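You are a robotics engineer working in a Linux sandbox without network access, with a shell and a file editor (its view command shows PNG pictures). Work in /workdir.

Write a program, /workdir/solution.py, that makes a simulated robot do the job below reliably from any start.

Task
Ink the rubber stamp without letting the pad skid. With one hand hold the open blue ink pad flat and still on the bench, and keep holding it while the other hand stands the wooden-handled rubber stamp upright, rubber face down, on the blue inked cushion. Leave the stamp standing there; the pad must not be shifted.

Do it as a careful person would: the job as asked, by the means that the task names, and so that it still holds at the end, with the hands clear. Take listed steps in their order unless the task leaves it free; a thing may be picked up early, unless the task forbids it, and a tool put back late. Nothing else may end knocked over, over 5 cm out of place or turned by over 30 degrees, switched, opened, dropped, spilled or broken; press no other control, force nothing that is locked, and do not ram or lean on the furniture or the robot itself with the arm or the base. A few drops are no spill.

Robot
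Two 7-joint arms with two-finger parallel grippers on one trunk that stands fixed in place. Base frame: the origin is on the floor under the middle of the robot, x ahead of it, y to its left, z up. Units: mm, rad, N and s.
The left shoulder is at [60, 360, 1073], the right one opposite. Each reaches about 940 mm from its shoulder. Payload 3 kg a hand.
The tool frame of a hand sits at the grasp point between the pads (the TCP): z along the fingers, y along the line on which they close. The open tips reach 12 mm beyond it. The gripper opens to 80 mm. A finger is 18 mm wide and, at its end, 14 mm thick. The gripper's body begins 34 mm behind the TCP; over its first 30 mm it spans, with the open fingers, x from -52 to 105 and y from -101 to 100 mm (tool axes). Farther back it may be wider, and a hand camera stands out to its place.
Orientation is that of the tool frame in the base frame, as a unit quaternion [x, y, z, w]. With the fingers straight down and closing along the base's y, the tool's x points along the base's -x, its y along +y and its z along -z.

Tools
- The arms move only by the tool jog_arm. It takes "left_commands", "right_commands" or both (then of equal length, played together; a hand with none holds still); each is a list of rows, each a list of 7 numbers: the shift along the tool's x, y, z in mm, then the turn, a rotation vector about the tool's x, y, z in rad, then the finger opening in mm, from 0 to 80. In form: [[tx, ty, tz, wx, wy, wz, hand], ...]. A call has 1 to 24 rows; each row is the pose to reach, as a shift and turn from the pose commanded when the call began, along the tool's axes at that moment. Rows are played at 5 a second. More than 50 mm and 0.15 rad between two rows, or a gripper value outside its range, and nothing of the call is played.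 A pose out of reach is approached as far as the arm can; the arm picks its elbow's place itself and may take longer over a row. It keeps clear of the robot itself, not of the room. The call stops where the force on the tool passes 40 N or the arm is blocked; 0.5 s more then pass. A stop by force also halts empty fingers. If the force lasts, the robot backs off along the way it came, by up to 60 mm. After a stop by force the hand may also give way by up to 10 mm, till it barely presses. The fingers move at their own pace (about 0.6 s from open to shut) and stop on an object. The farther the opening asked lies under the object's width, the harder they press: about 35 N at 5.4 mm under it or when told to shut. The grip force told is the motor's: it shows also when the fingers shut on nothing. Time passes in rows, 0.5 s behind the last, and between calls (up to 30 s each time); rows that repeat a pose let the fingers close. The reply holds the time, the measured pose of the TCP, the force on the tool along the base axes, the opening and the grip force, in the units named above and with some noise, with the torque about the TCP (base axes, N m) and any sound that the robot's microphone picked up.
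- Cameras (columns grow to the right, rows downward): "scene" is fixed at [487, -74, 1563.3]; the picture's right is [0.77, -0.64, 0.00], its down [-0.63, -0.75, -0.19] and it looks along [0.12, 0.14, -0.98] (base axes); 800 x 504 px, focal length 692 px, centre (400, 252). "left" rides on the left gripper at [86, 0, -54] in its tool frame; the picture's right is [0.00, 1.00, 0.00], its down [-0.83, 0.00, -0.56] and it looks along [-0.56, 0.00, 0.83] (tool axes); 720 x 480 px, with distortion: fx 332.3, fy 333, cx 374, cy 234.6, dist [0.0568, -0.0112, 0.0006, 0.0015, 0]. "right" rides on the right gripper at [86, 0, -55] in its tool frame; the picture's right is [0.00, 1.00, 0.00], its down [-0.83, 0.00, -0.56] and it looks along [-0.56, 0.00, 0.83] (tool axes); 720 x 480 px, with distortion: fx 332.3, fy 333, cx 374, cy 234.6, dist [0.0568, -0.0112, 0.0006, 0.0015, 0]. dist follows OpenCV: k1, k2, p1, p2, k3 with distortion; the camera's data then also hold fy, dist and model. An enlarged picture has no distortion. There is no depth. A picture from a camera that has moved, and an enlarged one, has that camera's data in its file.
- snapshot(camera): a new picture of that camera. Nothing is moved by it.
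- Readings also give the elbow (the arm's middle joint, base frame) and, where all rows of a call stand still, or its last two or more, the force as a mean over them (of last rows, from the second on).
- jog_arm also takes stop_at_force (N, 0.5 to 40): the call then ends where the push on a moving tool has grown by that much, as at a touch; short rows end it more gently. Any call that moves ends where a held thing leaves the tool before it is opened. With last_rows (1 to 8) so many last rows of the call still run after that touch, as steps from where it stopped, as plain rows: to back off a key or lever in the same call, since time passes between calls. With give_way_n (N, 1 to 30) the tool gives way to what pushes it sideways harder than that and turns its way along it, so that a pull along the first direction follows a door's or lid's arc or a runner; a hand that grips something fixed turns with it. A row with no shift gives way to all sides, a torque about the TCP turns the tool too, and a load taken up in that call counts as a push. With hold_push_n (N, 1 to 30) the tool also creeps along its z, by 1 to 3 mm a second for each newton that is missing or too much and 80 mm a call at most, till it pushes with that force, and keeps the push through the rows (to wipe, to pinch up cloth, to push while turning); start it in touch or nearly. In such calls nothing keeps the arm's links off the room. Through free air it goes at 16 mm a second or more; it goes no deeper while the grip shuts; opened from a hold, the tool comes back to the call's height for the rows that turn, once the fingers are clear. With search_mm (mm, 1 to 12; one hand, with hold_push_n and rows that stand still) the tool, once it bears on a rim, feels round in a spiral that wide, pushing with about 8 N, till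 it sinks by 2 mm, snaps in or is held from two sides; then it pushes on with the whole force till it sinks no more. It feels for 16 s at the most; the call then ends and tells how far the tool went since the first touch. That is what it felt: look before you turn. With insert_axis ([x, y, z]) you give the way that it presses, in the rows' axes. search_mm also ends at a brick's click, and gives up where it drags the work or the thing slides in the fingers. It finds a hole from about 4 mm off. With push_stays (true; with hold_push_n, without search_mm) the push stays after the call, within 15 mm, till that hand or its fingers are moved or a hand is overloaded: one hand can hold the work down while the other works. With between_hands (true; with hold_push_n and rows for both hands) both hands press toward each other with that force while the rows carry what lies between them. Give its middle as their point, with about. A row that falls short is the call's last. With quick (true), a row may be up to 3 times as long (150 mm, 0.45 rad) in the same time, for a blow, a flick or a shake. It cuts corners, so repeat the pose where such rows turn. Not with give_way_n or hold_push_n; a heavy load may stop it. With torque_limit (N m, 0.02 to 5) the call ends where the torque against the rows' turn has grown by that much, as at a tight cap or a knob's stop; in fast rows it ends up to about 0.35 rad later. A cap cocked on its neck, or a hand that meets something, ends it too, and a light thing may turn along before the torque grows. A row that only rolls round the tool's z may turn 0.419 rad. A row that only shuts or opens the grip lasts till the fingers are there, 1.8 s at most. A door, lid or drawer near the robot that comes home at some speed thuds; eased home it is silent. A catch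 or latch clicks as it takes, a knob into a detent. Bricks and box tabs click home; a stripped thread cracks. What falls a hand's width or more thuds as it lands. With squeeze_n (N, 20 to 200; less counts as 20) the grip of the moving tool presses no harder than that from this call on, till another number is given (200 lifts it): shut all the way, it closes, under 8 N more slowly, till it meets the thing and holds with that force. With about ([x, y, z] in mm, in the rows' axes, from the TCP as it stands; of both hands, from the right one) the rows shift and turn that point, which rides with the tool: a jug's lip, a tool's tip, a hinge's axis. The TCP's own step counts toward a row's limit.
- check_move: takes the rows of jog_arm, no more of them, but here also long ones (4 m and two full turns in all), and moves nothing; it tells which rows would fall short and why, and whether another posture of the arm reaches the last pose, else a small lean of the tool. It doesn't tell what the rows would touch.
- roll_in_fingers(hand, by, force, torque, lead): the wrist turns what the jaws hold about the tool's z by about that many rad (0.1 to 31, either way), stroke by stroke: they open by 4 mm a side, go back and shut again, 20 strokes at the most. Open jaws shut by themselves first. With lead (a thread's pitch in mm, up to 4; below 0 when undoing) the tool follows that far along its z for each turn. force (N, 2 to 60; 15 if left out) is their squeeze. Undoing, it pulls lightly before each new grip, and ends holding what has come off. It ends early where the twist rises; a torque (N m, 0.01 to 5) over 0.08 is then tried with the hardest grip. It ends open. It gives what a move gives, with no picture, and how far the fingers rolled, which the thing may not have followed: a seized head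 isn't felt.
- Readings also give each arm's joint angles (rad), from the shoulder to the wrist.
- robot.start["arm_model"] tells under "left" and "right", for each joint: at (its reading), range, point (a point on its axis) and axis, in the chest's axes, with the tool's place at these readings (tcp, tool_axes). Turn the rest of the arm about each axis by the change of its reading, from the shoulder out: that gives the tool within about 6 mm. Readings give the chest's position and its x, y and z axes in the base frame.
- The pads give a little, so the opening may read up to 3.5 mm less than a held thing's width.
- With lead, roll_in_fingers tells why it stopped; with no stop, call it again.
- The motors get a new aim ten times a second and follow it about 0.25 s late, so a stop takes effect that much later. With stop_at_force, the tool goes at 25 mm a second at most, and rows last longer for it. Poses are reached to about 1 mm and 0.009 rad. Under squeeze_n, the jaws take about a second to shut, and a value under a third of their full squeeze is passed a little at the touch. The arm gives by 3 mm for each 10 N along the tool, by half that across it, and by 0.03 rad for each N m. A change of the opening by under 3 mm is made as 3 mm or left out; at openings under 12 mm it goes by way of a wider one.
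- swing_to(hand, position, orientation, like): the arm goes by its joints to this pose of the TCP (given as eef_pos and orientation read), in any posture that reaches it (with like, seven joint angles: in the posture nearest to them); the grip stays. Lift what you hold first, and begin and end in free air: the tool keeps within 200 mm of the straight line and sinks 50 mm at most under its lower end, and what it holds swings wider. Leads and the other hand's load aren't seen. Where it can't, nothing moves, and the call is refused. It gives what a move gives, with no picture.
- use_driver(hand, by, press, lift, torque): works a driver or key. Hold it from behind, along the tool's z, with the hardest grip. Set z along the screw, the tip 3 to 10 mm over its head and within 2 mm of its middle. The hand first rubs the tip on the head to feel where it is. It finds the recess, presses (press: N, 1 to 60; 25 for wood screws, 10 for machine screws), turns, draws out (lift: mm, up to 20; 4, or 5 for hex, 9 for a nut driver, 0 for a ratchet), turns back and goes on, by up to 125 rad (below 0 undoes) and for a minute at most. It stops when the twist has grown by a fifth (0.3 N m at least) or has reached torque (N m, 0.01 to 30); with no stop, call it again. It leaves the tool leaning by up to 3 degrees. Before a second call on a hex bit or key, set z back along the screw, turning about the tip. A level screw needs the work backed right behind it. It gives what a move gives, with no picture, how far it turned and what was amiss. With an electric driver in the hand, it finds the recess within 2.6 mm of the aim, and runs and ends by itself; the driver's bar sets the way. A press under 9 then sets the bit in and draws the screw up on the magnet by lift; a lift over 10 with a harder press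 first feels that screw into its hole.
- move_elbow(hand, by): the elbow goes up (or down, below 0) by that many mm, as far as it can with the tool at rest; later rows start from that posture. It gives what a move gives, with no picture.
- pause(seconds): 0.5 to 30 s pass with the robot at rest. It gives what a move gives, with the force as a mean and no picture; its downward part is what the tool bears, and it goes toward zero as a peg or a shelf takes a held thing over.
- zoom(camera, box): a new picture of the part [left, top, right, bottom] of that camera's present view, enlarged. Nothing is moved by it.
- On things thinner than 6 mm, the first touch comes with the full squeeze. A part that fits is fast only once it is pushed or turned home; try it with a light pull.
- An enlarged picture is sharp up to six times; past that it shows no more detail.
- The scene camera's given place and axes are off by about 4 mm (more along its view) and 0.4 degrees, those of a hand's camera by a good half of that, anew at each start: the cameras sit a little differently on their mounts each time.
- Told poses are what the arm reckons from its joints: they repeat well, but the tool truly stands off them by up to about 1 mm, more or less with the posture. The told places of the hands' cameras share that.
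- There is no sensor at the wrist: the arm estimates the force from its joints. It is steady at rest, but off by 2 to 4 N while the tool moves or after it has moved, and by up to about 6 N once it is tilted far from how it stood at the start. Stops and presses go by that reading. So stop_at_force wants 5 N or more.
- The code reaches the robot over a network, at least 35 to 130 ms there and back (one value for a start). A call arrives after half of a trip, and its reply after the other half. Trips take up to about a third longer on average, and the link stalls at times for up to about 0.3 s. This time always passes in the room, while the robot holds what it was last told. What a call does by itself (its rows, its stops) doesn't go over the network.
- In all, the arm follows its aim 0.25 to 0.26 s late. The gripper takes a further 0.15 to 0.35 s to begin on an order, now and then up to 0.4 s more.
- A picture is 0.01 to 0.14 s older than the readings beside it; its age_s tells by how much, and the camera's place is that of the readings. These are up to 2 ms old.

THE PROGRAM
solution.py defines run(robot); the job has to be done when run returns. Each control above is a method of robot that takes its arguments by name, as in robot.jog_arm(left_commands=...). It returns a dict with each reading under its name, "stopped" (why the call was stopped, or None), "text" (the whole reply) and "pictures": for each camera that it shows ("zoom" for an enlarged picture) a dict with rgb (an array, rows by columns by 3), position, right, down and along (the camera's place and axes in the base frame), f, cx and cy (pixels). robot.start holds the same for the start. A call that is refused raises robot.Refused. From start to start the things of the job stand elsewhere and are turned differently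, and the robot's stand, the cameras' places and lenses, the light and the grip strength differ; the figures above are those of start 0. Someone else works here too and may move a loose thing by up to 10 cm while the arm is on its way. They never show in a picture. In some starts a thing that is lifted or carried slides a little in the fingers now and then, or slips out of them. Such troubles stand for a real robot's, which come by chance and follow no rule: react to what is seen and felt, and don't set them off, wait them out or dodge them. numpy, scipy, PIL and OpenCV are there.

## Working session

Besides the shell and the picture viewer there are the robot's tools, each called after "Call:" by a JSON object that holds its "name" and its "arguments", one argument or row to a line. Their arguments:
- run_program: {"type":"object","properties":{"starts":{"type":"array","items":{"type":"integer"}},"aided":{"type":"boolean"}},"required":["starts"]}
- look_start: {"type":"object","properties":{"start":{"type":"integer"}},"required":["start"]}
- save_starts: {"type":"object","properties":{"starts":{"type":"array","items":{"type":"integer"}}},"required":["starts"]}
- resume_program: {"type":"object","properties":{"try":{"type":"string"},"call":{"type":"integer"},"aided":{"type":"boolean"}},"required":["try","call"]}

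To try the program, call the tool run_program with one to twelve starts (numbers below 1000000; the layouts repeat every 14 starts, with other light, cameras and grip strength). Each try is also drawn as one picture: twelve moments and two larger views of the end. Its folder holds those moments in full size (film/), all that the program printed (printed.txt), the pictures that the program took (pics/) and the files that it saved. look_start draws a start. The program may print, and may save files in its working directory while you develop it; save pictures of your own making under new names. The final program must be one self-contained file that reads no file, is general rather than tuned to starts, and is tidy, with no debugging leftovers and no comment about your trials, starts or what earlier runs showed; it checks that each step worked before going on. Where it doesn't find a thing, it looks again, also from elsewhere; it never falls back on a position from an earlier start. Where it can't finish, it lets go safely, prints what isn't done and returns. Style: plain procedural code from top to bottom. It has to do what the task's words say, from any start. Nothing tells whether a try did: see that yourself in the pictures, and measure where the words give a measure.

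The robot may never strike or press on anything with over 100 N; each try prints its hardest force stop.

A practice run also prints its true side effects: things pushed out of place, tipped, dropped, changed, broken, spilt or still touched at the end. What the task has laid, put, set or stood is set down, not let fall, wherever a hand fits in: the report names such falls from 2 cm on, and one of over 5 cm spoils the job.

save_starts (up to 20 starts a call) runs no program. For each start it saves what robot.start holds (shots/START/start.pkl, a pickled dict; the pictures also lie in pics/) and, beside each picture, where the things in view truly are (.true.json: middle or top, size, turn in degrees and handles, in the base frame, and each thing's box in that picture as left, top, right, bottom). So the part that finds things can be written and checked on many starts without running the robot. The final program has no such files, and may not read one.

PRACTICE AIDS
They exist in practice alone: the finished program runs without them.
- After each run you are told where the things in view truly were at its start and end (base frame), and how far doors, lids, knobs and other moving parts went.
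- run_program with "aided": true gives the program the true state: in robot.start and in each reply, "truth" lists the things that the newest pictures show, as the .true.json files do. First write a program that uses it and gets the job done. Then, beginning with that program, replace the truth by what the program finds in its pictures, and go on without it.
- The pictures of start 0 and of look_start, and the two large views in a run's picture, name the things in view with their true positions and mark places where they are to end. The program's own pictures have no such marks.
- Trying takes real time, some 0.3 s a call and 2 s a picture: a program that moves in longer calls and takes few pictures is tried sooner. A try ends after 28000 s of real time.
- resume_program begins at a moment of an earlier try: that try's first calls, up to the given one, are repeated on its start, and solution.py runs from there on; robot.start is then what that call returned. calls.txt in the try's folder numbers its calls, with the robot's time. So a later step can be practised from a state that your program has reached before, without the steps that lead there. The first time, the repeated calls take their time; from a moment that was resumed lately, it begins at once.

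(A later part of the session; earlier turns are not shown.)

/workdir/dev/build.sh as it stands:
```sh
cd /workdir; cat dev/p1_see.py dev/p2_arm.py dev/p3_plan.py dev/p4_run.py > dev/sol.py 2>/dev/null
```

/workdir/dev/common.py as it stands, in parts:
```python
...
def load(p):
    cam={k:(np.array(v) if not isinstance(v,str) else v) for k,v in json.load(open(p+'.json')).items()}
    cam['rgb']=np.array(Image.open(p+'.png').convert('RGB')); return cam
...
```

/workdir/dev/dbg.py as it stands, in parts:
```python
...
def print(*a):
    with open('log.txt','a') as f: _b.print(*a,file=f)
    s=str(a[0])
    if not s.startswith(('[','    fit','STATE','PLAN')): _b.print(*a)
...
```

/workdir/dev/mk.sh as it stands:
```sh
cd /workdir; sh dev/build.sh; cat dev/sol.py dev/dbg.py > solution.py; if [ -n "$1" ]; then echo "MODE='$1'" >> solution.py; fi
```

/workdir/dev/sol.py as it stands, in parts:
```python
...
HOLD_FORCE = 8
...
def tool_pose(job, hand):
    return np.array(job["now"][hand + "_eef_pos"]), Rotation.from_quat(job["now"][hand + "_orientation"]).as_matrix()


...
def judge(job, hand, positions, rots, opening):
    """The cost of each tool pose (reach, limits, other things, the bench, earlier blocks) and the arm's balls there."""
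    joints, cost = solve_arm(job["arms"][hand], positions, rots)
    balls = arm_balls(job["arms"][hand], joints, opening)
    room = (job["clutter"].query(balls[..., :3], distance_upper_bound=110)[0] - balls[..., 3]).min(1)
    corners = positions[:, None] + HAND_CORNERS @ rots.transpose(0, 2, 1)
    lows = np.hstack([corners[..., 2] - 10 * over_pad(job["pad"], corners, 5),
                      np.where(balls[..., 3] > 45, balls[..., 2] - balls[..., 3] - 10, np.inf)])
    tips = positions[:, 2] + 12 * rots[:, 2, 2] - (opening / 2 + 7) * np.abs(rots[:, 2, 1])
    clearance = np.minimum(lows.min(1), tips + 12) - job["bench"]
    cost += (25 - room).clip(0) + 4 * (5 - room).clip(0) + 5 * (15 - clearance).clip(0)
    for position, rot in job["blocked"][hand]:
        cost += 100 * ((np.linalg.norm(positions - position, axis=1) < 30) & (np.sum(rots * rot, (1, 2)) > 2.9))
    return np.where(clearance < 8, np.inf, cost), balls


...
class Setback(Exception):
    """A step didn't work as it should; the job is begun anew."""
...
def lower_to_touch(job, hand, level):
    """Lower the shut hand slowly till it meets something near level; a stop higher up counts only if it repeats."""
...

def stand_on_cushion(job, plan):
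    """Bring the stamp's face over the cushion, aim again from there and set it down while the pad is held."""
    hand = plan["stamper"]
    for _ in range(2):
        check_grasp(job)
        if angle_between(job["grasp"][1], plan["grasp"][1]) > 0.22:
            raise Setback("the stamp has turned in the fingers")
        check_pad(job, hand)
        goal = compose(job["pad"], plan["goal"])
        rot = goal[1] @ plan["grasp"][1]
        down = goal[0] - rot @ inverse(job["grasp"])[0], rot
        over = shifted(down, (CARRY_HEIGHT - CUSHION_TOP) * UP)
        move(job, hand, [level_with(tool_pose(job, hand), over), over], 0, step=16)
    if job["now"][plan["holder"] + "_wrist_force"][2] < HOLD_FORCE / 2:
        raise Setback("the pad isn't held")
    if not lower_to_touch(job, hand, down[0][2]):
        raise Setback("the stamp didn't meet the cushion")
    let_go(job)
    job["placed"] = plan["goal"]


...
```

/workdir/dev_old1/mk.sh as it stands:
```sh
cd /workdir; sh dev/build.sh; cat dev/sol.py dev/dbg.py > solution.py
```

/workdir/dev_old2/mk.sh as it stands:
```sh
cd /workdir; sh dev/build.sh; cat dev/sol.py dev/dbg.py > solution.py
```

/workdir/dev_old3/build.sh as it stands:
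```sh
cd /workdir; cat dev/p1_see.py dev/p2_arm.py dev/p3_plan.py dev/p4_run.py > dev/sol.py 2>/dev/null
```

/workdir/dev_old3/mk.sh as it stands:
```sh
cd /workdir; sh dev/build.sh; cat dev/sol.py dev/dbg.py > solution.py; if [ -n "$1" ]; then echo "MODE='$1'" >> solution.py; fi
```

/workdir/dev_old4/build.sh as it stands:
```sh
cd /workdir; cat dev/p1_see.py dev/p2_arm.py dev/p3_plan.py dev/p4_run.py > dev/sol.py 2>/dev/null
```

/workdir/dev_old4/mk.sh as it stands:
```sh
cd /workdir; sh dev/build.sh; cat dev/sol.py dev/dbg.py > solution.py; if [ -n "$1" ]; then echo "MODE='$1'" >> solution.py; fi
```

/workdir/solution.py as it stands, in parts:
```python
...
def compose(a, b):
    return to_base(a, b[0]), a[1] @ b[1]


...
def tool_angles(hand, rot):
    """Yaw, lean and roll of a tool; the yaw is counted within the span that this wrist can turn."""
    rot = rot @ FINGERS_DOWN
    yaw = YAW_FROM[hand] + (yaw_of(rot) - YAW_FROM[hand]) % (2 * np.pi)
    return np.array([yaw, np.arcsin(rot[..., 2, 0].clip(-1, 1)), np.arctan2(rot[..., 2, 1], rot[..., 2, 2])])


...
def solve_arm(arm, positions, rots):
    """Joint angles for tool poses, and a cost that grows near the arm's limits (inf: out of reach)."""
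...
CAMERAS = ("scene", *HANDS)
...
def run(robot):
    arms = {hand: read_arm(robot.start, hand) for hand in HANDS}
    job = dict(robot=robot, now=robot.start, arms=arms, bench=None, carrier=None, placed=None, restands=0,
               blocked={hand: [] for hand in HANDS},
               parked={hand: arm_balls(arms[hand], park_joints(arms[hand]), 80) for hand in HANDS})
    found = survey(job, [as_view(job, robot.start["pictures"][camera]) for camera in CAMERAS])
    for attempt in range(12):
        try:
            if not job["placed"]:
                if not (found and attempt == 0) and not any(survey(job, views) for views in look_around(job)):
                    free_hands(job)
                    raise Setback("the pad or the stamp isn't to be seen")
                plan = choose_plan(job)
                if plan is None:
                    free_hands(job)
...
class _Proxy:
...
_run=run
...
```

```bash
cd /workdir; python3 - <<'E'
p='dev/p4_run.py'
s=open(p).read()
old='''def stand_on_cushion(job, plan):
    """Bring the stamp's face over the cushion, aim again from there and set it down while the pad is held."""
    hand = plan["stamper"]
'''
new='''def stand_on_cushion(job, plan):
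    """Bring the stamp's face over the cushion, aim again from there and set it down while the pad is held."""
    hand, holder = plan["stamper"], plan["holder"]
'''
assert old in s; s=s.replace(old,new)
old='''    if job["now"][plan["holder"] + "_wrist_force"][2] < HOLD_FORCE / 2:
        raise Setback("the pad isn't held")
    if not lower_to_touch(job, hand, down[0][2]):
'''
new='''    if job["now"][holder + "_wrist_force"][2] < HOLD_FORCE / 2:
        raise Setback("the pad isn't held")
    if not lower_to_touch(job, hand, down[0][2]):
        job["blocked"][holder].append(tool_pose(job, holder))
'''
assert old in s; s=s.replace(old,new)
open(p,'w').write(s)
p='dev/p3_plan.py'
s=open(p).read()
old='''"""The cost of each tool pose (reach, limits, other things, the bench, earlier blocks) and the arm's balls there."""'''
new='''"""The cost of each tool pose (reach, limits, other things, the bench, blocked poses) and the arm's balls there."""'''
assert old in s; s=s.replace(old,new)
open(p,'w').write(s)
E
sh dev/build.sh; python3 - <<'E'
import ast,re,collections
src=open('/workdir/dev/sol.py').read(); t=ast.parse(src)
loads=collections.Counter(n.id for n in ast.walk(t) if isinstance(n,ast.Name) and isinstance(n.ctx,ast.Load))
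for n in t.body:
    names=[]
    if isinstance(n,(ast.FunctionDef,ast.ClassDef)): names=[n.name]
    elif isinstance(n,ast.Assign): names=[x.id for x in ast.walk(n) if isinstance(x,ast.Name) and isinstance(x.ctx,ast.Store)]
    elif isinstance(n,(ast.Import,ast.ImportFrom)): names=[a.asname or a.name for a in n.names]
    for x in names:
        if not loads[x]: print('unused top',x)
for f in ast.walk(t):
    if isinstance(f,ast.FunctionDef):
        l={n.id for n in ast.walk(f) if isinstance(n,ast.Name) and isinstance(n.ctx,ast.Load)}
        s={n.id for n in ast.walk(f) if isinstance(n,ast.Name) and isinstance(n.ctx,ast.Store)}|{a.arg for a in f.args.args}
        if s-l-{'_'}: print(f.name,s-l-{'_'})
print(max(map(len,src.splitlines())))
import numpy as np
from scipy.spatial import cKDTree
print(cKDTree(np.empty((0,3))).query(np.zeros((2,3,3)),distance_upper_bound=110)[0])
E
grep -n 'job\["[a-z_]*"\]' -o dev/sol.py | cut -d: -f2 | sort | uniq -c; sed -n 1,60p dev/t5.py
```

```text
unused top run
120
[[inf inf inf]
 [inf inf inf]]
      4 job["arms"]
      1 job["bare"]
     14 job["bench"]
      3 job["blocked"]
     26 job["carrier"]
      2 job["clutter"]
     10 job["grasp"]
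      3 job["inside"]
     12 job["now"]
     25 job["pad"]
      3 job["parked"]
      4 job["placed"]
      3 job["restands"]
      4 job["robot"]
     16 job["stamp"]
from t4 import *
import warnings
jobs,cases=pickle.load(open('/tmp/cases.pkl','rb'))
def casejob(k):
    i,pad=cases[k]; job=dict(jobs[i],pad=pad)
    if over_pad(pad,job['stamp'][0],45):
        v=job['stamp'][0]-to_base(pad,[0,36,0]); job['stamp']=(to_base(pad,[0,36,0])+v/np.linalg.norm(v)*150,job['stamp'][1])
    return job
if __name__=='__main__':
  ks=[int(a) for a in sys.argv[2:]] or range(len(cases))
  for k in ks[int(sys.argv[1])::2]:
    job=casejob(k); t0=time.time(); plans=list_plans(job); p=job['pad']
    print('%3d L%2d pad %s %4.0f'%(k,cases[k][0],p[0][:2].round(),np.degrees(yaw_of(p[1]))),show(job,plans[0]) if plans else 'NONE','%.1fs'%(time.time()-t0),(lambda w:'ideal %s %.0f'%(w[0]['stamper'],w[0]['cost']) if w else 'no ideal')(cheapest(q for h in HANDS for q in list_pairs(job,h,np.zeros(len(GRASP_ROTS))))) if not plans or plans[0]['cost']>130 else '',flush=True)
```

```bash
cd /workdir; sh dev/build.sh; cp dev/sol.py solution.py; md5sum solution.py; grep -n "truth\|open(\|imwrite" solution.py
```

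```text
53195b06f848ed855a5de632956a679b  solution.py
```

Call:
{"name": "run_program", "arguments": {
  "starts": [100,101,102,103,104,105,106,107,108,109,110,111]
}}

```text
start 100: the program ran to its end; ended at 103 s after 50 calls; force stops 0; side effects: none; picture: runs/021_start100/film.png
truly, at the start (base frame, mm): ink pad middle [790.0, -49.0, 728.0], turned -89.0 degrees; rubber stamp middle [706.0, 73.0, 759.0], turned -74.0 degrees; ink pad top [754.0, -49.0, 734.0], turned -89.0 degrees; jug base middle [678.0, -572.0, 960.0], turned 78.0 degrees; based vacuum jug middle [683.0, -548.0, 841.0], turned 78.0 degrees; marker pen middle [800.0, -310.0, 729.0], turned 0.0 degrees; jug lid middle [679.0, -569.0, 729.0], turned to 0.0 degrees (shut 0.0, open 70.0)
truly, at the end (base frame, mm): ink pad middle [809.0, -104.0, 728.0], turned -89.0 degrees; rubber stamp middle [777.0, -97.0, 773.0], turned -91.0 degrees; ink pad top [773.0, -104.0, 734.0], turned -89.0 degrees; jug base middle [678.0, -572.0, 960.0], turned 78.0 degrees; based vacuum jug middle [683.0, -548.0, 841.0], turned 78.0 degrees; jug lid middle [679.0, -569.0, 729.0], turned to 0.0 degrees (shut 0.0, open 70.0)
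truly, parts that move: jug lid turns from 0 (shut) to 70 (open) degrees: 0 at the start, 0 to 0 on the way, 0 at the end
Setback: the pad isn't where it was
Done: the stamp stands on the cushion.

start 101: the program ran to its end; ended at 84 s after 37 calls; force stops 0; side effects: none; picture: runs/021_start101/film.png
truly, at the start (base frame, mm): ink pad middle [709.0, -118.0, 728.0], turned -64.0 degrees; rubber stamp middle [678.0, 46.0, 759.0], turned -131.0 degrees; ink pad top [676.0, -134.0, 734.0], turned -64.0 degrees; jug base middle [678.0, -572.0, 960.0], turned 78.0 degrees; based vacuum jug middle [683.0, -548.0, 841.0], turned 78.0 degrees; marker pen middle [800.0, -310.0, 729.0], turned 0.0 degrees
truly, at the end (base frame, mm): ink pad middle [710.0, -118.0, 728.0], turned -64.0 degrees; rubber stamp middle [673.0, -126.0, 773.0], turned -62.0 degrees; ink pad top [677.0, -134.0, 734.0], turned -64.0 degrees; jug base middle [678.0, -572.0, 960.0], turned 78.0 degrees; based vacuum jug middle [683.0, -548.0, 841.0], turned 78.0 degrees; jug lid middle [679.0, -569.0, 729.0], turned to 0.0 degrees (shut 0.0, open 70.0)
truly, parts that move: jug lid turns from 0 (shut) to 70 (open) degrees: 0 at the start, 0 to 0 on the way, 0 at the end
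Done: the stamp stands on the cushion.

start 102: the program ran to its end; ended at 106 s after 53 calls; force stops 0; side effects: none; picture: runs/021_start102/film.png
truly, at the start (base frame, mm): ink pad middle [710.0, -72.0, 728.0], turned -23.0 degrees; rubber stamp middle [647.0, 147.0, 759.0], turned 170.0 degrees; ink pad top [696.0, -105.0, 734.0], turned -23.0 degrees; based vacuum jug middle [633.0, -498.0, 841.0], turned 78.0 degrees; marker pen middle [750.0, -260.0, 729.0], turned 0.0 degrees; jug lid middle [629.0, -519.0, 729.0], turned to 0.0 degrees (shut 0.0, open 70.0)
truly, at the end (base frame, mm): ink pad middle [653.0, -144.0, 728.0], turned -23.0 degrees; rubber stamp middle [640.0, -175.0, 773.0], turned 172.0 degrees; ink pad top [638.0, -177.0, 734.0], turned -23.0 degrees; jug base middle [628.0, -522.0, 960.0], turned 78.0 degrees; based vacuum jug middle [633.0, -498.0, 841.0], turned 78.0 degrees; jug lid middle [629.0, -519.0, 729.0], turned to 0.0 degrees (shut 0.0, open 70.0); socket wrench middle [638.0, -688.0, 756.0], turned -136.0 degrees
truly, parts that move: jug lid turns from 0 (shut) to 70 (open) degrees: 0 at the start, 0 to 0 on the way, 0 at the end; speed dial turns from -110 (shut) to 110 (open) degrees: 0 at the start, 0 to 0 on the way, 0 at the end
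Setback: the pad isn't where it was
Done: the stamp stands on the cushion.

start 103: the program ran to its end; ended at 151 s after 69 calls; force stops 0; side effects: none; picture: runs/021_start103/film.png
truly, at the start (base frame, mm): ink pad middle [770.0, -71.0, 728.0], turned 114.0 degrees; rubber stamp middle [760.0, 218.0, 759.0], turned 158.0 degrees; ink pad top [803.0, -57.0, 734.0], turned 114.0 degrees; marker pen middle [800.0, -310.0, 729.0], turned 0.0 degrees; based vacuum jug middle [683.0, -548.0, 841.0], turned 78.0 degrees; jug lid middle [679.0, -569.0, 729.0], turned to 0.0 degrees (shut 0.0, open 70.0)
truly, at the end (base frame, mm): ink pad middle [777.0, -135.0, 728.0], turned 110.0 degrees; rubber stamp middle [815.0, -133.0, 773.0], turned 108.0 degrees; ink pad top [811.0, -123.0, 734.0], turned 110.0 degrees; jug base middle [678.0, -572.0, 960.0], turned 78.0 degrees; based vacuum jug middle [683.0, -548.0, 841.0], turned 78.0 degrees; jug lid middle [679.0, -569.0, 729.0], turned to 0.0 degrees (shut 0.0, open 70.0)
truly, parts that move: jug lid turns from 0 (shut) to 70 (open) degrees: 0 at the start, 0 to 0 on the way, 0 at the end
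Setback: the pad isn't where it was
Done: the stamp stands on the cushion.

start 104: the program ran to its end; ended at 71 s after 41 calls; force stops 0; side effects: none; picture: runs/021_start104/film.png
truly, at the start (base frame, mm): ink pad middle [680.0, -55.0, 728.0], turned 85.0 degrees; rubber stamp middle [832.0, 172.0, 759.0], turned 108.0 degrees; ink pad top [716.0, -58.0, 734.0], turned 85.0 degrees; jug base middle [678.0, -472.0, 960.0], turned 78.0 degrees; based vacuum jug middle [683.0, -448.0, 841.0], turned 78.0 degrees; marker pen middle [800.0, -210.0, 729.0], turned 0.0 degrees; jug lid middle [679.0, -469.0, 729.0], turned to 0.0 degrees (shut 0.0, open 70.0)
truly, at the end (base frame, mm): ink pad middle [681.0, -55.0, 728.0], turned 85.0 degrees; rubber stamp middle [718.0, -46.0, 773.0], turned 86.0 degrees; ink pad top [717.0, -58.0, 734.0], turned 85.0 degrees; jug base middle [678.0, -472.0, 960.0], turned 78.0 degrees; based vacuum jug middle [683.0, -448.0, 841.0], turned 78.0 degrees; jug lid middle [679.0, -469.0, 729.0], turned to 0.0 degrees (shut 0.0, open 70.0); socket wrench middle [688.0, -638.0, 756.0], turned -136.0 degrees
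truly, parts that move: jug lid turns from 0 (shut) to 70 (open) degrees: 0 at the start, 0 to 0 on the way, 0 at the end
Done: the stamp stands on the cushion.

start 105: the program ran to its end; ended at 74 s after 36 calls; force stops 0; side effects: none; picture: runs/021_start105/film.png
truly, at the start (base frame, mm): ink pad middle [735.0, 54.0, 728.0], turned -137.0 degrees; rubber stamp middle [665.0, 294.0, 759.0], turned -148.0 degrees; ink pad top [710.0, 80.0, 734.0], turned -137.0 degrees; marker pen middle [800.0, -260.0, 729.0], turned 0.0 degrees
truly, at the end (base frame, mm): ink pad middle [735.0, 55.0, 728.0], turned -137.0 degrees; rubber stamp middle [710.0, 81.0, 773.0], turned -137.0 degrees; ink pad top [711.0, 81.0, 734.0], turned -137.0 degrees; jug base middle [678.0, -522.0, 960.0], turned 78.0 degrees; based vacuum jug middle [683.0, -498.0, 841.0], turned 78.0 degrees; jug lid middle [679.0, -519.0, 729.0], turned to 0.0 degrees (shut 0.0, open 70.0)
truly, parts that move: jug lid turns from 0 (shut) to 70 (open) degrees: 0 at the start, 0 to 0 on the way, 0 at the end
Done: the stamp stands on the cushion.

start 106: the program ran to its end; ended at 79 s after 41 calls; force stops 0; side effects: none; picture: runs/021_start106/film.png
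truly, at the start (base frame, mm): ink pad middle [837.0, -14.0, 728.0], turned 21.0 degrees; rubber stamp middle [748.0, 164.0, 759.0], turned 130.0 degrees; ink pad top [850.0, -48.0, 734.0], turned 21.0 degrees; marker pen middle [850.0, -260.0, 729.0], turned 0.0 degrees; based vacuum jug middle [733.0, -498.0, 841.0], turned 78.0 degrees; jug lid middle [729.0, -519.0, 729.0], turned to 0.0 degrees (shut 0.0, open 70.0)
truly, at the end (base frame, mm): ink pad middle [838.0, -14.0, 728.0], turned 21.0 degrees; rubber stamp middle [850.0, -52.0, 773.0], turned -177.0 degrees; ink pad top [851.0, -48.0, 734.0], turned 21.0 degrees; jug base middle [728.0, -522.0, 960.0], turned 78.0 degrees; based vacuum jug middle [733.0, -498.0, 841.0], turned 78.0 degrees; jug lid middle [729.0, -519.0, 729.0], turned to 0.0 degrees (shut 0.0, open 70.0)
truly, parts that move: jug lid turns from 0 (shut) to 70 (open) degrees: 0 at the start, 0 to 0 on the way, 0 at the end
Done: the stamp stands on the cushion.

start 107: the program ran to its end; ended at 69 s after 38 calls; force stops 0; side effects: none; picture: runs/021_start107/film.png
truly, at the start (base frame, mm): ink pad middle [729.0, -18.0, 728.0], turned 107.0 degrees; rubber stamp middle [681.0, 209.0, 759.0], turned 120.0 degrees; ink pad top [764.0, -7.0, 734.0], turned 107.0 degrees; marker pen middle [800.0, -260.0, 729.0], turned 0.0 degrees; based vacuum jug middle [683.0, -498.0, 841.0], turned 78.0 degrees; jug lid middle [679.0, -519.0, 729.0], turned to 0.0 degrees (shut 0.0, open 70.0)
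truly, at the end (base frame, mm): ink pad middle [729.0, -18.0, 728.0], turned 107.0 degrees; rubber stamp middle [764.0, -5.0, 773.0], turned 108.0 degrees; ink pad top [764.0, -7.0, 734.0], turned 107.0 degrees; jug base middle [678.0, -522.0, 960.0], turned 78.0 degrees; based vacuum jug middle [683.0, -498.0, 841.0], turned 78.0 degrees; jug lid middle [679.0, -519.0, 729.0], turned to 0.0 degrees (shut 0.0, open 70.0)
truly, parts that move: jug lid turns from 0 (shut) to 70 (open) degrees: 0 at the start, 0 to 0 on the way, 0 at the end
Done: the stamp stands on the cushion.

start 108: the program ran to its end; ended at 80 s after 34 calls; force stops 0; side effects: none; picture: runs/021_start108/film.png
truly, at the start (base frame, mm): ink pad middle [731.0, 178.0, 728.0], turned -93.0 degrees; rubber stamp middle [596.0, 242.0, 759.0], turned -70.0 degrees; ink pad top [695.0, 180.0, 734.0], turned -93.0 degrees; marker pen middle [750.0, -210.0, 729.0], turned 0.0 degrees
truly, at the end (base frame, mm): ink pad middle [733.0, 178.0, 728.0], turned -93.0 degrees; rubber stamp middle [695.0, 168.0, 773.0], turned -92.0 degrees; ink pad top [697.0, 179.0, 734.0], turned -93.0 degrees; jug base middle [628.0, -472.0, 960.0], turned 78.0 degrees; based vacuum jug middle [633.0, -448.0, 841.0], turned 78.0 degrees; jug lid middle [629.0, -469.0, 729.0], turned to 0.0 degrees (shut 0.0, open 70.0); socket wrench middle [638.0, -638.0, 756.0], turned -136.0 degrees
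truly, parts that move: jug lid turns from 0 (shut) to 70 (open) degrees: 0 at the start, 0 to 0 on the way, 0 at the end
Done: the stamp stands on the cushion.

start 109: the program ran to its end; ended at 337 s after 137 calls; force stops 0; side effects: stamp tipped; picture: runs/021_start109/film.png
truly, at the start (base frame, mm): ink pad middle [646.0, -117.0, 728.0], turned 104.0 degrees; rubber stamp middle [739.0, 348.0, 759.0], turned -138.0 degrees; ink pad top [681.0, -108.0, 734.0], turned 104.0 degrees; marker pen middle [750.0, -260.0, 729.0], turned 0.0 degrees; jug base middle [628.0, -522.0, 960.0], turned 78.0 degrees; based vacuum jug middle [633.0, -498.0, 841.0], turned 78.0 degrees; jug lid middle [629.0, -519.0, 729.0], turned to 0.0 degrees (shut 0.0, open 70.0); socket wrench middle [950.0, 60.0, 756.0], turned -10.0 degrees
truly, at the end (base frame, mm): ink pad middle [646.0, -117.0, 728.0], turned 104.0 degrees; rubber stamp middle [741.0, 297.0, 736.0], turned -54.0 degrees; ink pad top [681.0, -108.0, 734.0], turned 104.0 degrees; jug base middle [628.0, -522.0, 960.0], turned 78.0 degrees; based vacuum jug middle [633.0, -498.0, 841.0], turned 78.0 degrees; jug lid middle [629.0, -519.0, 729.0], turned to 0.0 degrees (shut 0.0, open 70.0); socket wrench middle [638.0, -688.0, 756.0], turned -136.0 degrees
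truly, parts that move: jug lid turns from 0 (shut) to 70 (open) degrees: 0 at the start, 0 to 0 on the way, 0 at the end
Setback: the stamp isn't between the fingers
Setback: there is no way for both hands to work at the pad, as things lie
Setback: there is no way for both hands to work at the pad, as things lie
Setback: there is no way for both hands to work at the pad, as things lie
Setback: there is no way for both hands to work at the pad, as things lie
Setback: there is no way for both hands to work at the pad, as things lie
Setback: the stamp isn't between the fingers
Setback: there is no way for both hands to work at the pad, as things lie
Setback: there is no way for both hands to work at the pad, as things lie
Setback: there is no way for both hands to work at the pad, as things lie
Setback: there is no way for both hands to work at the pad, as things lie
Not done: the stamp has not been stood on the cushion of the held pad.

start 110: the program ran to its end; ended at 163 s after 69 calls; force stops 0; side effects: none; picture: runs/021_start110/film.png
truly, at the start (base frame, mm): ink pad middle [792.0, -76.0, 728.0], turned 86.0 degrees; rubber stamp middle [619.0, 197.0, 759.0], turned 3.0 degrees; ink pad top [828.0, -78.0, 734.0], turned 86.0 degrees; marker pen middle [750.0, -260.0, 729.0], turned 0.0 degrees; based vacuum jug middle [633.0, -498.0, 841.0], turned 78.0 degrees; jug lid middle [629.0, -519.0, 729.0], turned to 0.0 degrees (shut 0.0, open 70.0); socket wrench middle [950.0, 60.0, 756.0], turned -10.0 degrees
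truly, at the end (base frame, mm): ink pad middle [732.0, -91.0, 728.0], turned 83.0 degrees; rubber stamp middle [769.0, -93.0, 773.0], turned 79.0 degrees; ink pad top [768.0, -96.0, 734.0], turned 83.0 degrees; jug base middle [628.0, -522.0, 960.0], turned 78.0 degrees; based vacuum jug middle [633.0, -498.0, 841.0], turned 78.0 degrees; jug lid middle [629.0, -519.0, 729.0], turned to 0.0 degrees (shut 0.0, open 70.0); socket wrench middle [638.0, -688.0, 756.0], turned -136.0 degrees
truly, parts that move: jug lid turns from 0 (shut) to 70 (open) degrees: 0 at the start, 0 to 0 on the way, 0 at the end
Setback: the stamp isn't between the fingers
Setback: the pad isn't where it was
Done: the stamp stands on the cushion.

start 111: the program ran to its end; ended at 79 s after 36 calls; force stops 0; side effects: none; picture: runs/021_start111/film.png
truly, at the start (base frame, mm): ink pad middle [714.0, -38.0, 728.0], turned 34.0 degrees; rubber stamp middle [725.0, 104.0, 759.0], turned 11.0 degrees; ink pad top [735.0, -68.0, 734.0], turned 34.0 degrees; based vacuum jug middle [733.0, -498.0, 841.0], turned 78.0 degrees; marker pen middle [850.0, -260.0, 729.0], turned 0.0 degrees; jug lid middle [729.0, -519.0, 729.0], turned to 0.0 degrees (shut 0.0, open 70.0)
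truly, at the end (base frame, mm): ink pad middle [714.0, -39.0, 728.0], turned 35.0 degrees; rubber stamp middle [736.0, -68.0, 773.0], turned 36.0 degrees; ink pad top [735.0, -68.0, 734.0], turned 35.0 degrees; jug base middle [728.0, -522.0, 960.0], turned 78.0 degrees; based vacuum jug middle [733.0, -498.0, 841.0], turned 78.0 degrees; jug lid middle [729.0, -519.0, 729.0], turned to 0.0 degrees (shut 0.0, open 70.0)
truly, parts that move: jug lid turns from 0 (shut) to 70 (open) degrees: 0 at the start, 0 to 0 on the way, 0 at the end
Done: the stamp stands on the cushion.
```

View /workdir/runs/021_start109/film.png

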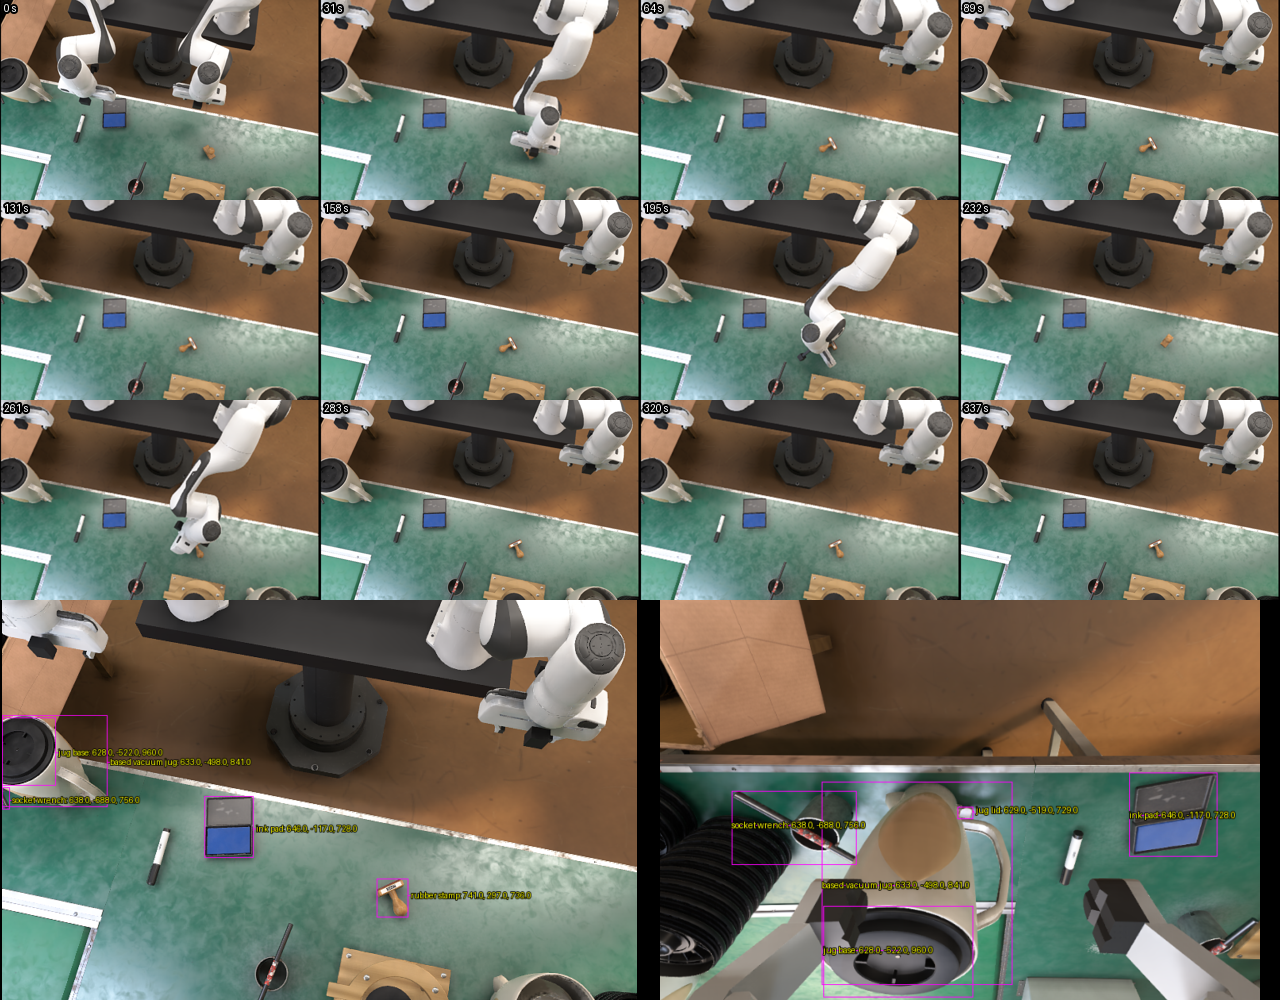

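```bash
cd /workdir; ls runs/021_start109 runs/021_start109/pics | head -120; cut -c1-220 runs/021_start109/calls.txt | head -150
```

```text
runs/021_start109:
calls.txt
film
film.png
pics
printed.txt
solution.py

runs/021_start109/pics:
000_left.json
000_left.png
000_right.json
000_right.png
000_scene.json
000_scene.png
006_left.json
006_left.png
008_left.json
008_left.png
017_scene.json
017_scene.png
018_left.json
018_left.png
019_right.json
019_right.png
029_scene.json
029_scene.png
030_left.json
030_left.png
031_right.json
031_right.png
041_scene.json
041_scene.png
042_left.json
042_left.png
043_right.json
043_right.png
053_scene.json
053_scene.png
054_left.json
054_left.png
055_right.json
055_right.png
065_scene.json
065_scene.png
066_left.json
066_left.png
067_right.json
067_right.png
077_scene.json
077_scene.png
078_left.json
078_left.png
079_right.json
079_right.png
091_left.json
091_left.png
094_left.json
094_left.png
101_left.json
101_left.png
103_left.json
103_left.png
114_scene.json
114_scene.png
115_left.json
115_left.png
116_right.json
116_right.png
120_left.json
120_left.png
122_left.json
122_left.png
130_scene.json
130_scene.png
131_left.json
131_left.png
132_right.json
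132_right.png
137_scene.json
137_scene.png
138_left.json
138_left.png
139_right.json
139_right.png
144_scene.json
144_scene.png
145_left.json
145_left.png
146_right.json
146_right.png
151_scene.json
151_scene.png
152_left.json
152_left.png
153_right.json
153_right.png
1 18.8 s check_move
2 22.3 s jog_arm
3 24.4 s jog_arm
4 24.5 s snapshot
5 27.6 s jog_arm
6 27.6 s snapshot
7 28.6 s jog_arm
8 30.8 s jog_arm
9 32.1 s jog_arm
10 33.7 s jog_arm
11 35.5 s jog_arm
12 38.2 s jog_arm
13 38.3 s snapshot
14 38.4 s snapshot
15 38.5 s snapshot
16 63.8 s check_move
17 63.8 s check_move
18 63.9 s check_move
19 64.0 s check_move
20 64.0 s check_move
21 64.1 s check_move
22 64.1 s check_move
23 64.2 s check_move
24 64.2 s snapshot
25 64.3 s snapshot
26 64.4 s snapshot
27 88.8 s check_move
28 88.8 s check_move
29 88.9 s check_move
30 89.0 s check_move
31 89.0 s check_move
32 89.1 s check_move
33 89.1 s check_move
34 89.2 s check_move
35 89.2 s snapshot
36 89.3 s snapshot
37 89.4 s snapshot
38 111.2 s check_move
39 111.3 s check_move
40 111.3 s check_move
41 111.4 s check_move
42 111.5 s check_move
43 111.5 s check_move
44 111.6 s check_move
45 111.6 s check_move
46 111.7 s snapshot
47 111.8 s snapshot
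48 111.9 s snapshot
49 131.2 s check_move
50 131.3 s check_move
51 131.3 s check_move
52 131.4 s check_move
53 131.4 s check_move
54 131.5 s check_move
55 131.6 s check_move
56 131.6 s check_move
57 131.7 s snapshot
58 131.8 s snapshot
59 131.8 s snapshot
60 157.6 s check_move
61 157.7 s check_move
62 157.7 s check_move
63 157.8 s check_move
64 157.8 s check_move
65 157.9 s check_move
66 157.9 s check_move
67 158.0 s check_move
68 158.0 s snapshot
69 158.2 s snapshot
70 158.2 s snapshot
71 182.1 s check_move
72 182.1 s check_move
73 182.2 s check_move
74 182.2 s check_move
75 182.3 s check_move
76 182.3 s check_move
77 182.4 s check_move
78 182.4 s check_move
79 187.9 s jog_arm
80 191.3 s jog_arm
81 191.3 s snapshot
82 194.8 s jog_arm
83 194.9 s snapshot
84 196.3 s jog_arm
85 198.2 s jog_arm
86 199.8 s jog_arm
87 205.1 s jog_arm
88 209.9 s jog_arm
89 209.9 s snapshot
90 211.4 s jog_arm
91 211.4 s snapshot
92 213.4 s jog_arm
93 215.4 s jog_arm
94 216.5 s jog_arm
95 218.1 s jog_arm
96 219.8 s jog_arm
97 225.2 s jog_arm
98 226.3 s jog_arm
99 231.8 s swing_to
100 231.9 s snapshot
101 232.0 s snapshot
102 232.1 s snapshot
103 247.3 s check_move
104 251.5 s jog_arm
105 251.5 s snapshot
106 254.9 s jog_arm
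107 254.9 s snapshot
108 255.8 s jog_arm
109 257.8 s jog_arm
110 259.1 s jog_arm
111 260.6 s jog_arm
112 262.4 s jog_arm
113 266.7 s jog_arm
114 266.8 s snapshot
115 266.9 s snapshot
116 267.0 s snapshot
117 283.3 s check_move
118 283.4 s check_move
119 283.4 s check_move
120 283.5 s snapshot
121 283.6 s snapshot
122 283.7 s snapshot
123 302.3 s check_move
124 302.3 s check_move
125 302.4 s check_move
126 302.4 s snapshot
127 302.5 s snapshot
128 302.6 s snapshot
129 319.8 s check_move
130 319.8 s check_move
131 319.9 s check_move
132 319.9 s snapshot
133 320.1 s snapshot
134 320.2 s snapshot
135 336.9 s check_move
136 337.0 s check_move
137 337.1 s check_move
```

Call:
{"name": "save_starts", "arguments": {
  "starts": [109]
}}

```text
shots/109: start.pkl, pics/000_scene.true.json, pics/000_right.true.json, pics/000_left.true.json
```

```bash
cd /workdir; cat dev/t12.py; cat dev/t13.py; cat dev/t4.py
```

```text
from common import *
import glob,os
run=sys.argv[1]; n=int(run.split('start')[-1]); lo=int(sys.argv[2])
s=pickle.load(open(f'/workdir/shots/{n%56}/start.pkl','rb')); arms={h:read_arm(s,h) for h in HANDS}
job=dict(arms=arms,bench=720.,carrier=None,restands=0,blocked=dict(left=[],right=[]),now=dict(s))
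job["parked"] = {hand: arm_balls(arms[hand], solve_arm(arms[hand], *(part[None] for part in PARK[hand]))[0], 80) for hand in HANDS}
for h in HANDS: job['now'][h+'_eef_pos']=PARK[h][0]; job['now'][h+'_orientation']=[0,1,0,0]
fs=[f[:-4] for f in sorted(glob.glob(f'/workdir/runs/{run}/pics/*.png')) if int(os.path.basename(f)[:3])>=lo][:3]
views=[read_view(load(f),np.vstack([job['parked'][h][0] for h in HANDS])) for f in fs]
print(survey(job,views),job['stamp'][0].round(),np.degrees(yaw_of(job['stamp'][1])))
A=lambda h,R:np.degrees(tool_angles(h,R)).round()
for h in HANDS:
    c=judge_picks(job,h)
    for k in np.argsort(c)[:6]:
        if np.isfinite(c[k]): print(h,round(c[k]),A(h,job['stamp'][1]@GRASP_ROTS[k]),np.degrees([GRASP_YAWS[k],GRASP_LEANS[k],GRASP_ROLLS[k]]).round(),'fetch',judge_fetch(job,h,(GRASP_PLACES[k],GRASP_ROTS[k])))
pairs = cheapest(pair for hand in HANDS for pair in list_pairs(job, hand, np.zeros(len(GRASP_ROTS))))
t=time.time(); R=list_restands(job,pairs[0]); print(time.time()-t,[(r['stamper'],round(r['cost']),r['goal'][0].round()) for r in R])
im=views[0]['rgb'].copy()
for u,v in project(views[0],job['clutter'].data).astype(int): cv2.circle(im,(u,v),1,(255,0,255),-1)
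Image.fromarray(im).save('/workdir/pics/a.png')
from t4 import *
import sol
rng=np.random.default_rng(int(sys.argv[1]))
A=lambda h,R:np.degrees(tool_angles(h,R)).round()
for i in range(int(sys.argv[1]),14,2):
    job=mkjob(i); job['now']=dict(job['now'])
    for h in HANDS: job['now'][h+'_eef_pos']=PARK[h][0]; job['now'][h+'_orientation']=[0,1,0,0]
    pairs = cheapest(pair for hand in HANDS for pair in list_pairs(job, hand, np.zeros(len(GRASP_ROTS))))
    st0=job['stamp']
    for k in range(5):
        for _ in range(100):
            c=st0[0]+rng.uniform(0,.8)*(job['pad'][0]-st0[0])+np.append(rng.uniform(-50,50,2),0)
            R=turn('z',rng.uniform(0,6.28))@turn('x',np.pi/2); P=np.append(c[:2],736)-R@KNOB/2
            if not over_pad(job['pad'],c,50) and grid_value(job['bare'],c)>30: break
        job['stamp']=(P,R); t=time.time(); line=f"{i} {c[:2].round()} knob dir {np.degrees(np.arctan2(R[1,2],R[0,2])):.0f}"
        for step in range(3):
            o=list_restands(job,pairs[0])
            if not o: line+=' NONE'; break
            o=o[0]; S=o['stamper']; up=tilt_of(o['goal'][1])<0.1
            line+=f" | {'stand' if up else 'LAY'} {S[0]} {o['cost']:.0f} pick {A(S,job['stamp'][1]@o['grasp'][1])} set {A(S,o['goal'][1]@o['grasp'][1])} at {o['goal'][0][:2]}"
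            if up: break
            job['stamp']=o['goal']
        print(line,'%.0fs'%(time.time()-t),flush=True)
from common import *
def mkjob(i,pad=None,stamp=None):
    s,arms,views,top,st=shot(i)
    p=(np.array(top['top'])-14*UP,turn('z',np.radians(top['yaw']))); q=(np.array(st['centre'])-39*UP,turn('z',np.radians(st['yaw'])))
    inside,bare=map_bench(views,720)
    C=map_clutter(views,720,inside,p,q)
    job=dict(arms=arms,bench=720,inside=inside,bare=bare,pad=pad or p,stamp=stamp or q,clutter=cKDTree(C),now=s,carrier=None,restands=0,blocked=dict(left=[],right=[]))
    job["parked"] = {hand: arm_balls(arms[hand], solve_arm(arms[hand], *(part[None] for part in PARK[hand]))[0], 80) for hand in HANDS}
    return job
def show(job,P):
    S,H=P['stamper'],P['holder']
    pick=compose(job['stamp'],P['grasp']); st=compose(compose(job['pad'],P['goal']),P['grasp']); ho=compose(job['pad'],P['hold'])
    A=lambda h,p:np.degrees(tool_angles(h,p[1])).round().astype(int)
    cs,bs=judge(job,S,st[0][None],st[1][None],56); ch,bh=judge(job,H,ho[0][None],ho[1][None],0)
    q=lambda h,p:solve_arm(job['arms'][h],p[0][None],p[1][None])[0][0].round(1)
    room=lambda b:(job['clutter'].query(b[0,:,:3])[0]-b[0,:,3]).min()
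    return f"{S[0]} cost {P['cost']:.0f} pick {A(S,pick)} set {A(S,st)} hold {A(H,ho)} goal {P['goal'][0][0]:.0f} {np.degrees(yaw_of(P['goal'][1])):.0f} at {P['hold'][0][:2].round()} gap {gaps(bs,bh)[0,0]:.0f} room {room(bs):.0f} {room(bh):.0f} aside {P['aside'][:2].round()} q4 {q(S,pick)[3]} {q(S,st)[3]} {q(H,ho)[3]}"
if __name__=='__main__':
  for i in range(int(sys.argv[1]),int(sys.argv[2])):
    job=mkjob(i); t0=time.time(); plans=list_plans(job)
    print(i,len(plans),show(job,plans[0]) if plans else None,'%.1fs'%(time.time()-t0),flush=True)
```

```bash
cd /workdir; cat > dev/res.py <<'E'

_wr=within_reach
def within_reach(job,P):
    A=lambda h,R:np.degrees(tool_angles(h,R)).round(); S=P['stamper']
    pick=compose(job['stamp'],P['grasp'])
    print('PLAN?',S,'cost %.0f'%P['cost'],'hold' in P,'pick',pick[0].round(),A(S,pick[1]),solve_arm(job['arms'][S],pick[0][None],pick[1][None])[0][0].round(1),'goal',P['goal'][0].round(),A(S,P['goal'][1]@P['grasp'][1]))
    return _wr(job,P)
_run2=run
def run(robot):
    import pickle
    s=dict(START); s.update({k:v for k,v in robot.start.items() if k not in('pictures',)})
    s['pictures']={c:robot.snapshot(camera=c)['pictures'][c] for c in CAMERAS}
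    p=_Proxy(robot); p.start=s; _run(p)
E
cat > dev/mkres.sh <<'E'
cd /workdir; sh dev/mk.sh; python3 - $1 >> solution.py <<'F'
import pickle,sys,numpy as np
s=pickle.load(open(f'/workdir/shots/{sys.argv[1]}/start.pkl','rb'))
def L(v): return {k:L(x) for k,x in v.items()} if isinstance(v,dict) else np.asarray(v).tolist()
print('START=',{k:L(s[k]) for k in('arm_model','chest position','chest axes')})
F
cat dev/res.py >> solution.py
E
sh dev/mkres.sh 109; sed -i 's/for attempt in range(12)/for attempt in range(1)/' solution.py; tail -15 solution.py | cut -c1-200
```

```text
    return _low(job,hand,level)
START= {'arm_model': {'left': {'at': [0.14783, 0.1295, 0.08395, 2.30157, -0.01693, 0.71, 0.24487], 'range': [[-2.86234, 2.86234], [-1.72788, 1.72788], [-2.86234, 2.86234], [0.10472, 3.03687], [-2.8623

_wr=within_reach
def within_reach(job,P):
    A=lambda h,R:np.degrees(tool_angles(h,R)).round(); S=P['stamper']
    pick=compose(job['stamp'],P['grasp'])
    print('PLAN?',S,'cost %.0f'%P['cost'],'hold' in P,'pick',pick[0].round(),A(S,pick[1]),solve_arm(job['arms'][S],pick[0][None],pick[1][None])[0][0].round(1),'goal',P['goal'][0].round(),A(S,P['goal']
    return _wr(job,P)
_run2=run
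def run(robot):
    import pickle
    s=dict(START); s.update({k:v for k,v in robot.start.items() if k not in('pictures',)})
    s['pictures']={c:robot.snapshot(camera=c)['pictures'][c] for c in CAMERAS}
    p=_Proxy(robot); p.start=s; _run(p)
```

Call:
{"name": "resume_program", "arguments": {
  "try": "021_start109",
  "call": 15,
  "aided": true
}}

```text
start 109: the program ran to its end; ended at 115 s after 38 calls; force stops 0; side effects: none; picture: runs/023_start109/film.png
truly, at the start (base frame, mm): ink pad middle [646.0, -117.0, 728.0], turned 104.0 degrees; rubber stamp middle [739.0, 348.0, 759.0], turned -138.0 degrees; ink pad top [681.0, -108.0, 734.0], turned 104.0 degrees; marker pen middle [750.0, -260.0, 729.0], turned 0.0 degrees; jug base middle [628.0, -522.0, 960.0], turned 78.0 degrees; based vacuum jug middle [633.0, -498.0, 841.0], turned 78.0 degrees; jug lid middle [629.0, -519.0, 729.0], turned to 0.0 degrees (shut 0.0, open 70.0); socket wrench middle [950.0, 60.0, 756.0], turned -10.0 degrees
truly, at the end (base frame, mm): ink pad middle [646.0, -117.0, 728.0], turned 104.0 degrees; rubber stamp middle [689.0, 333.0, 759.0], turned -32.0 degrees; ink pad top [681.0, -108.0, 734.0], turned 104.0 degrees; jug base middle [628.0, -522.0, 960.0], turned 78.0 degrees; based vacuum jug middle [633.0, -498.0, 841.0], turned 78.0 degrees; jug lid middle [629.0, -519.0, 729.0], turned to 0.0 degrees (shut 0.0, open 70.0); socket wrench middle [638.0, -688.0, 756.0], turned -136.0 degrees
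truly, parts that move: jug lid turns from 0 (shut) to 70 (open) degrees: 0 at the start, 0 to 0 on the way, 0 at the end
Setback: the stamp didn't meet the bench
Not done: the stamp has not been stood on the cushion of the held pad.
```

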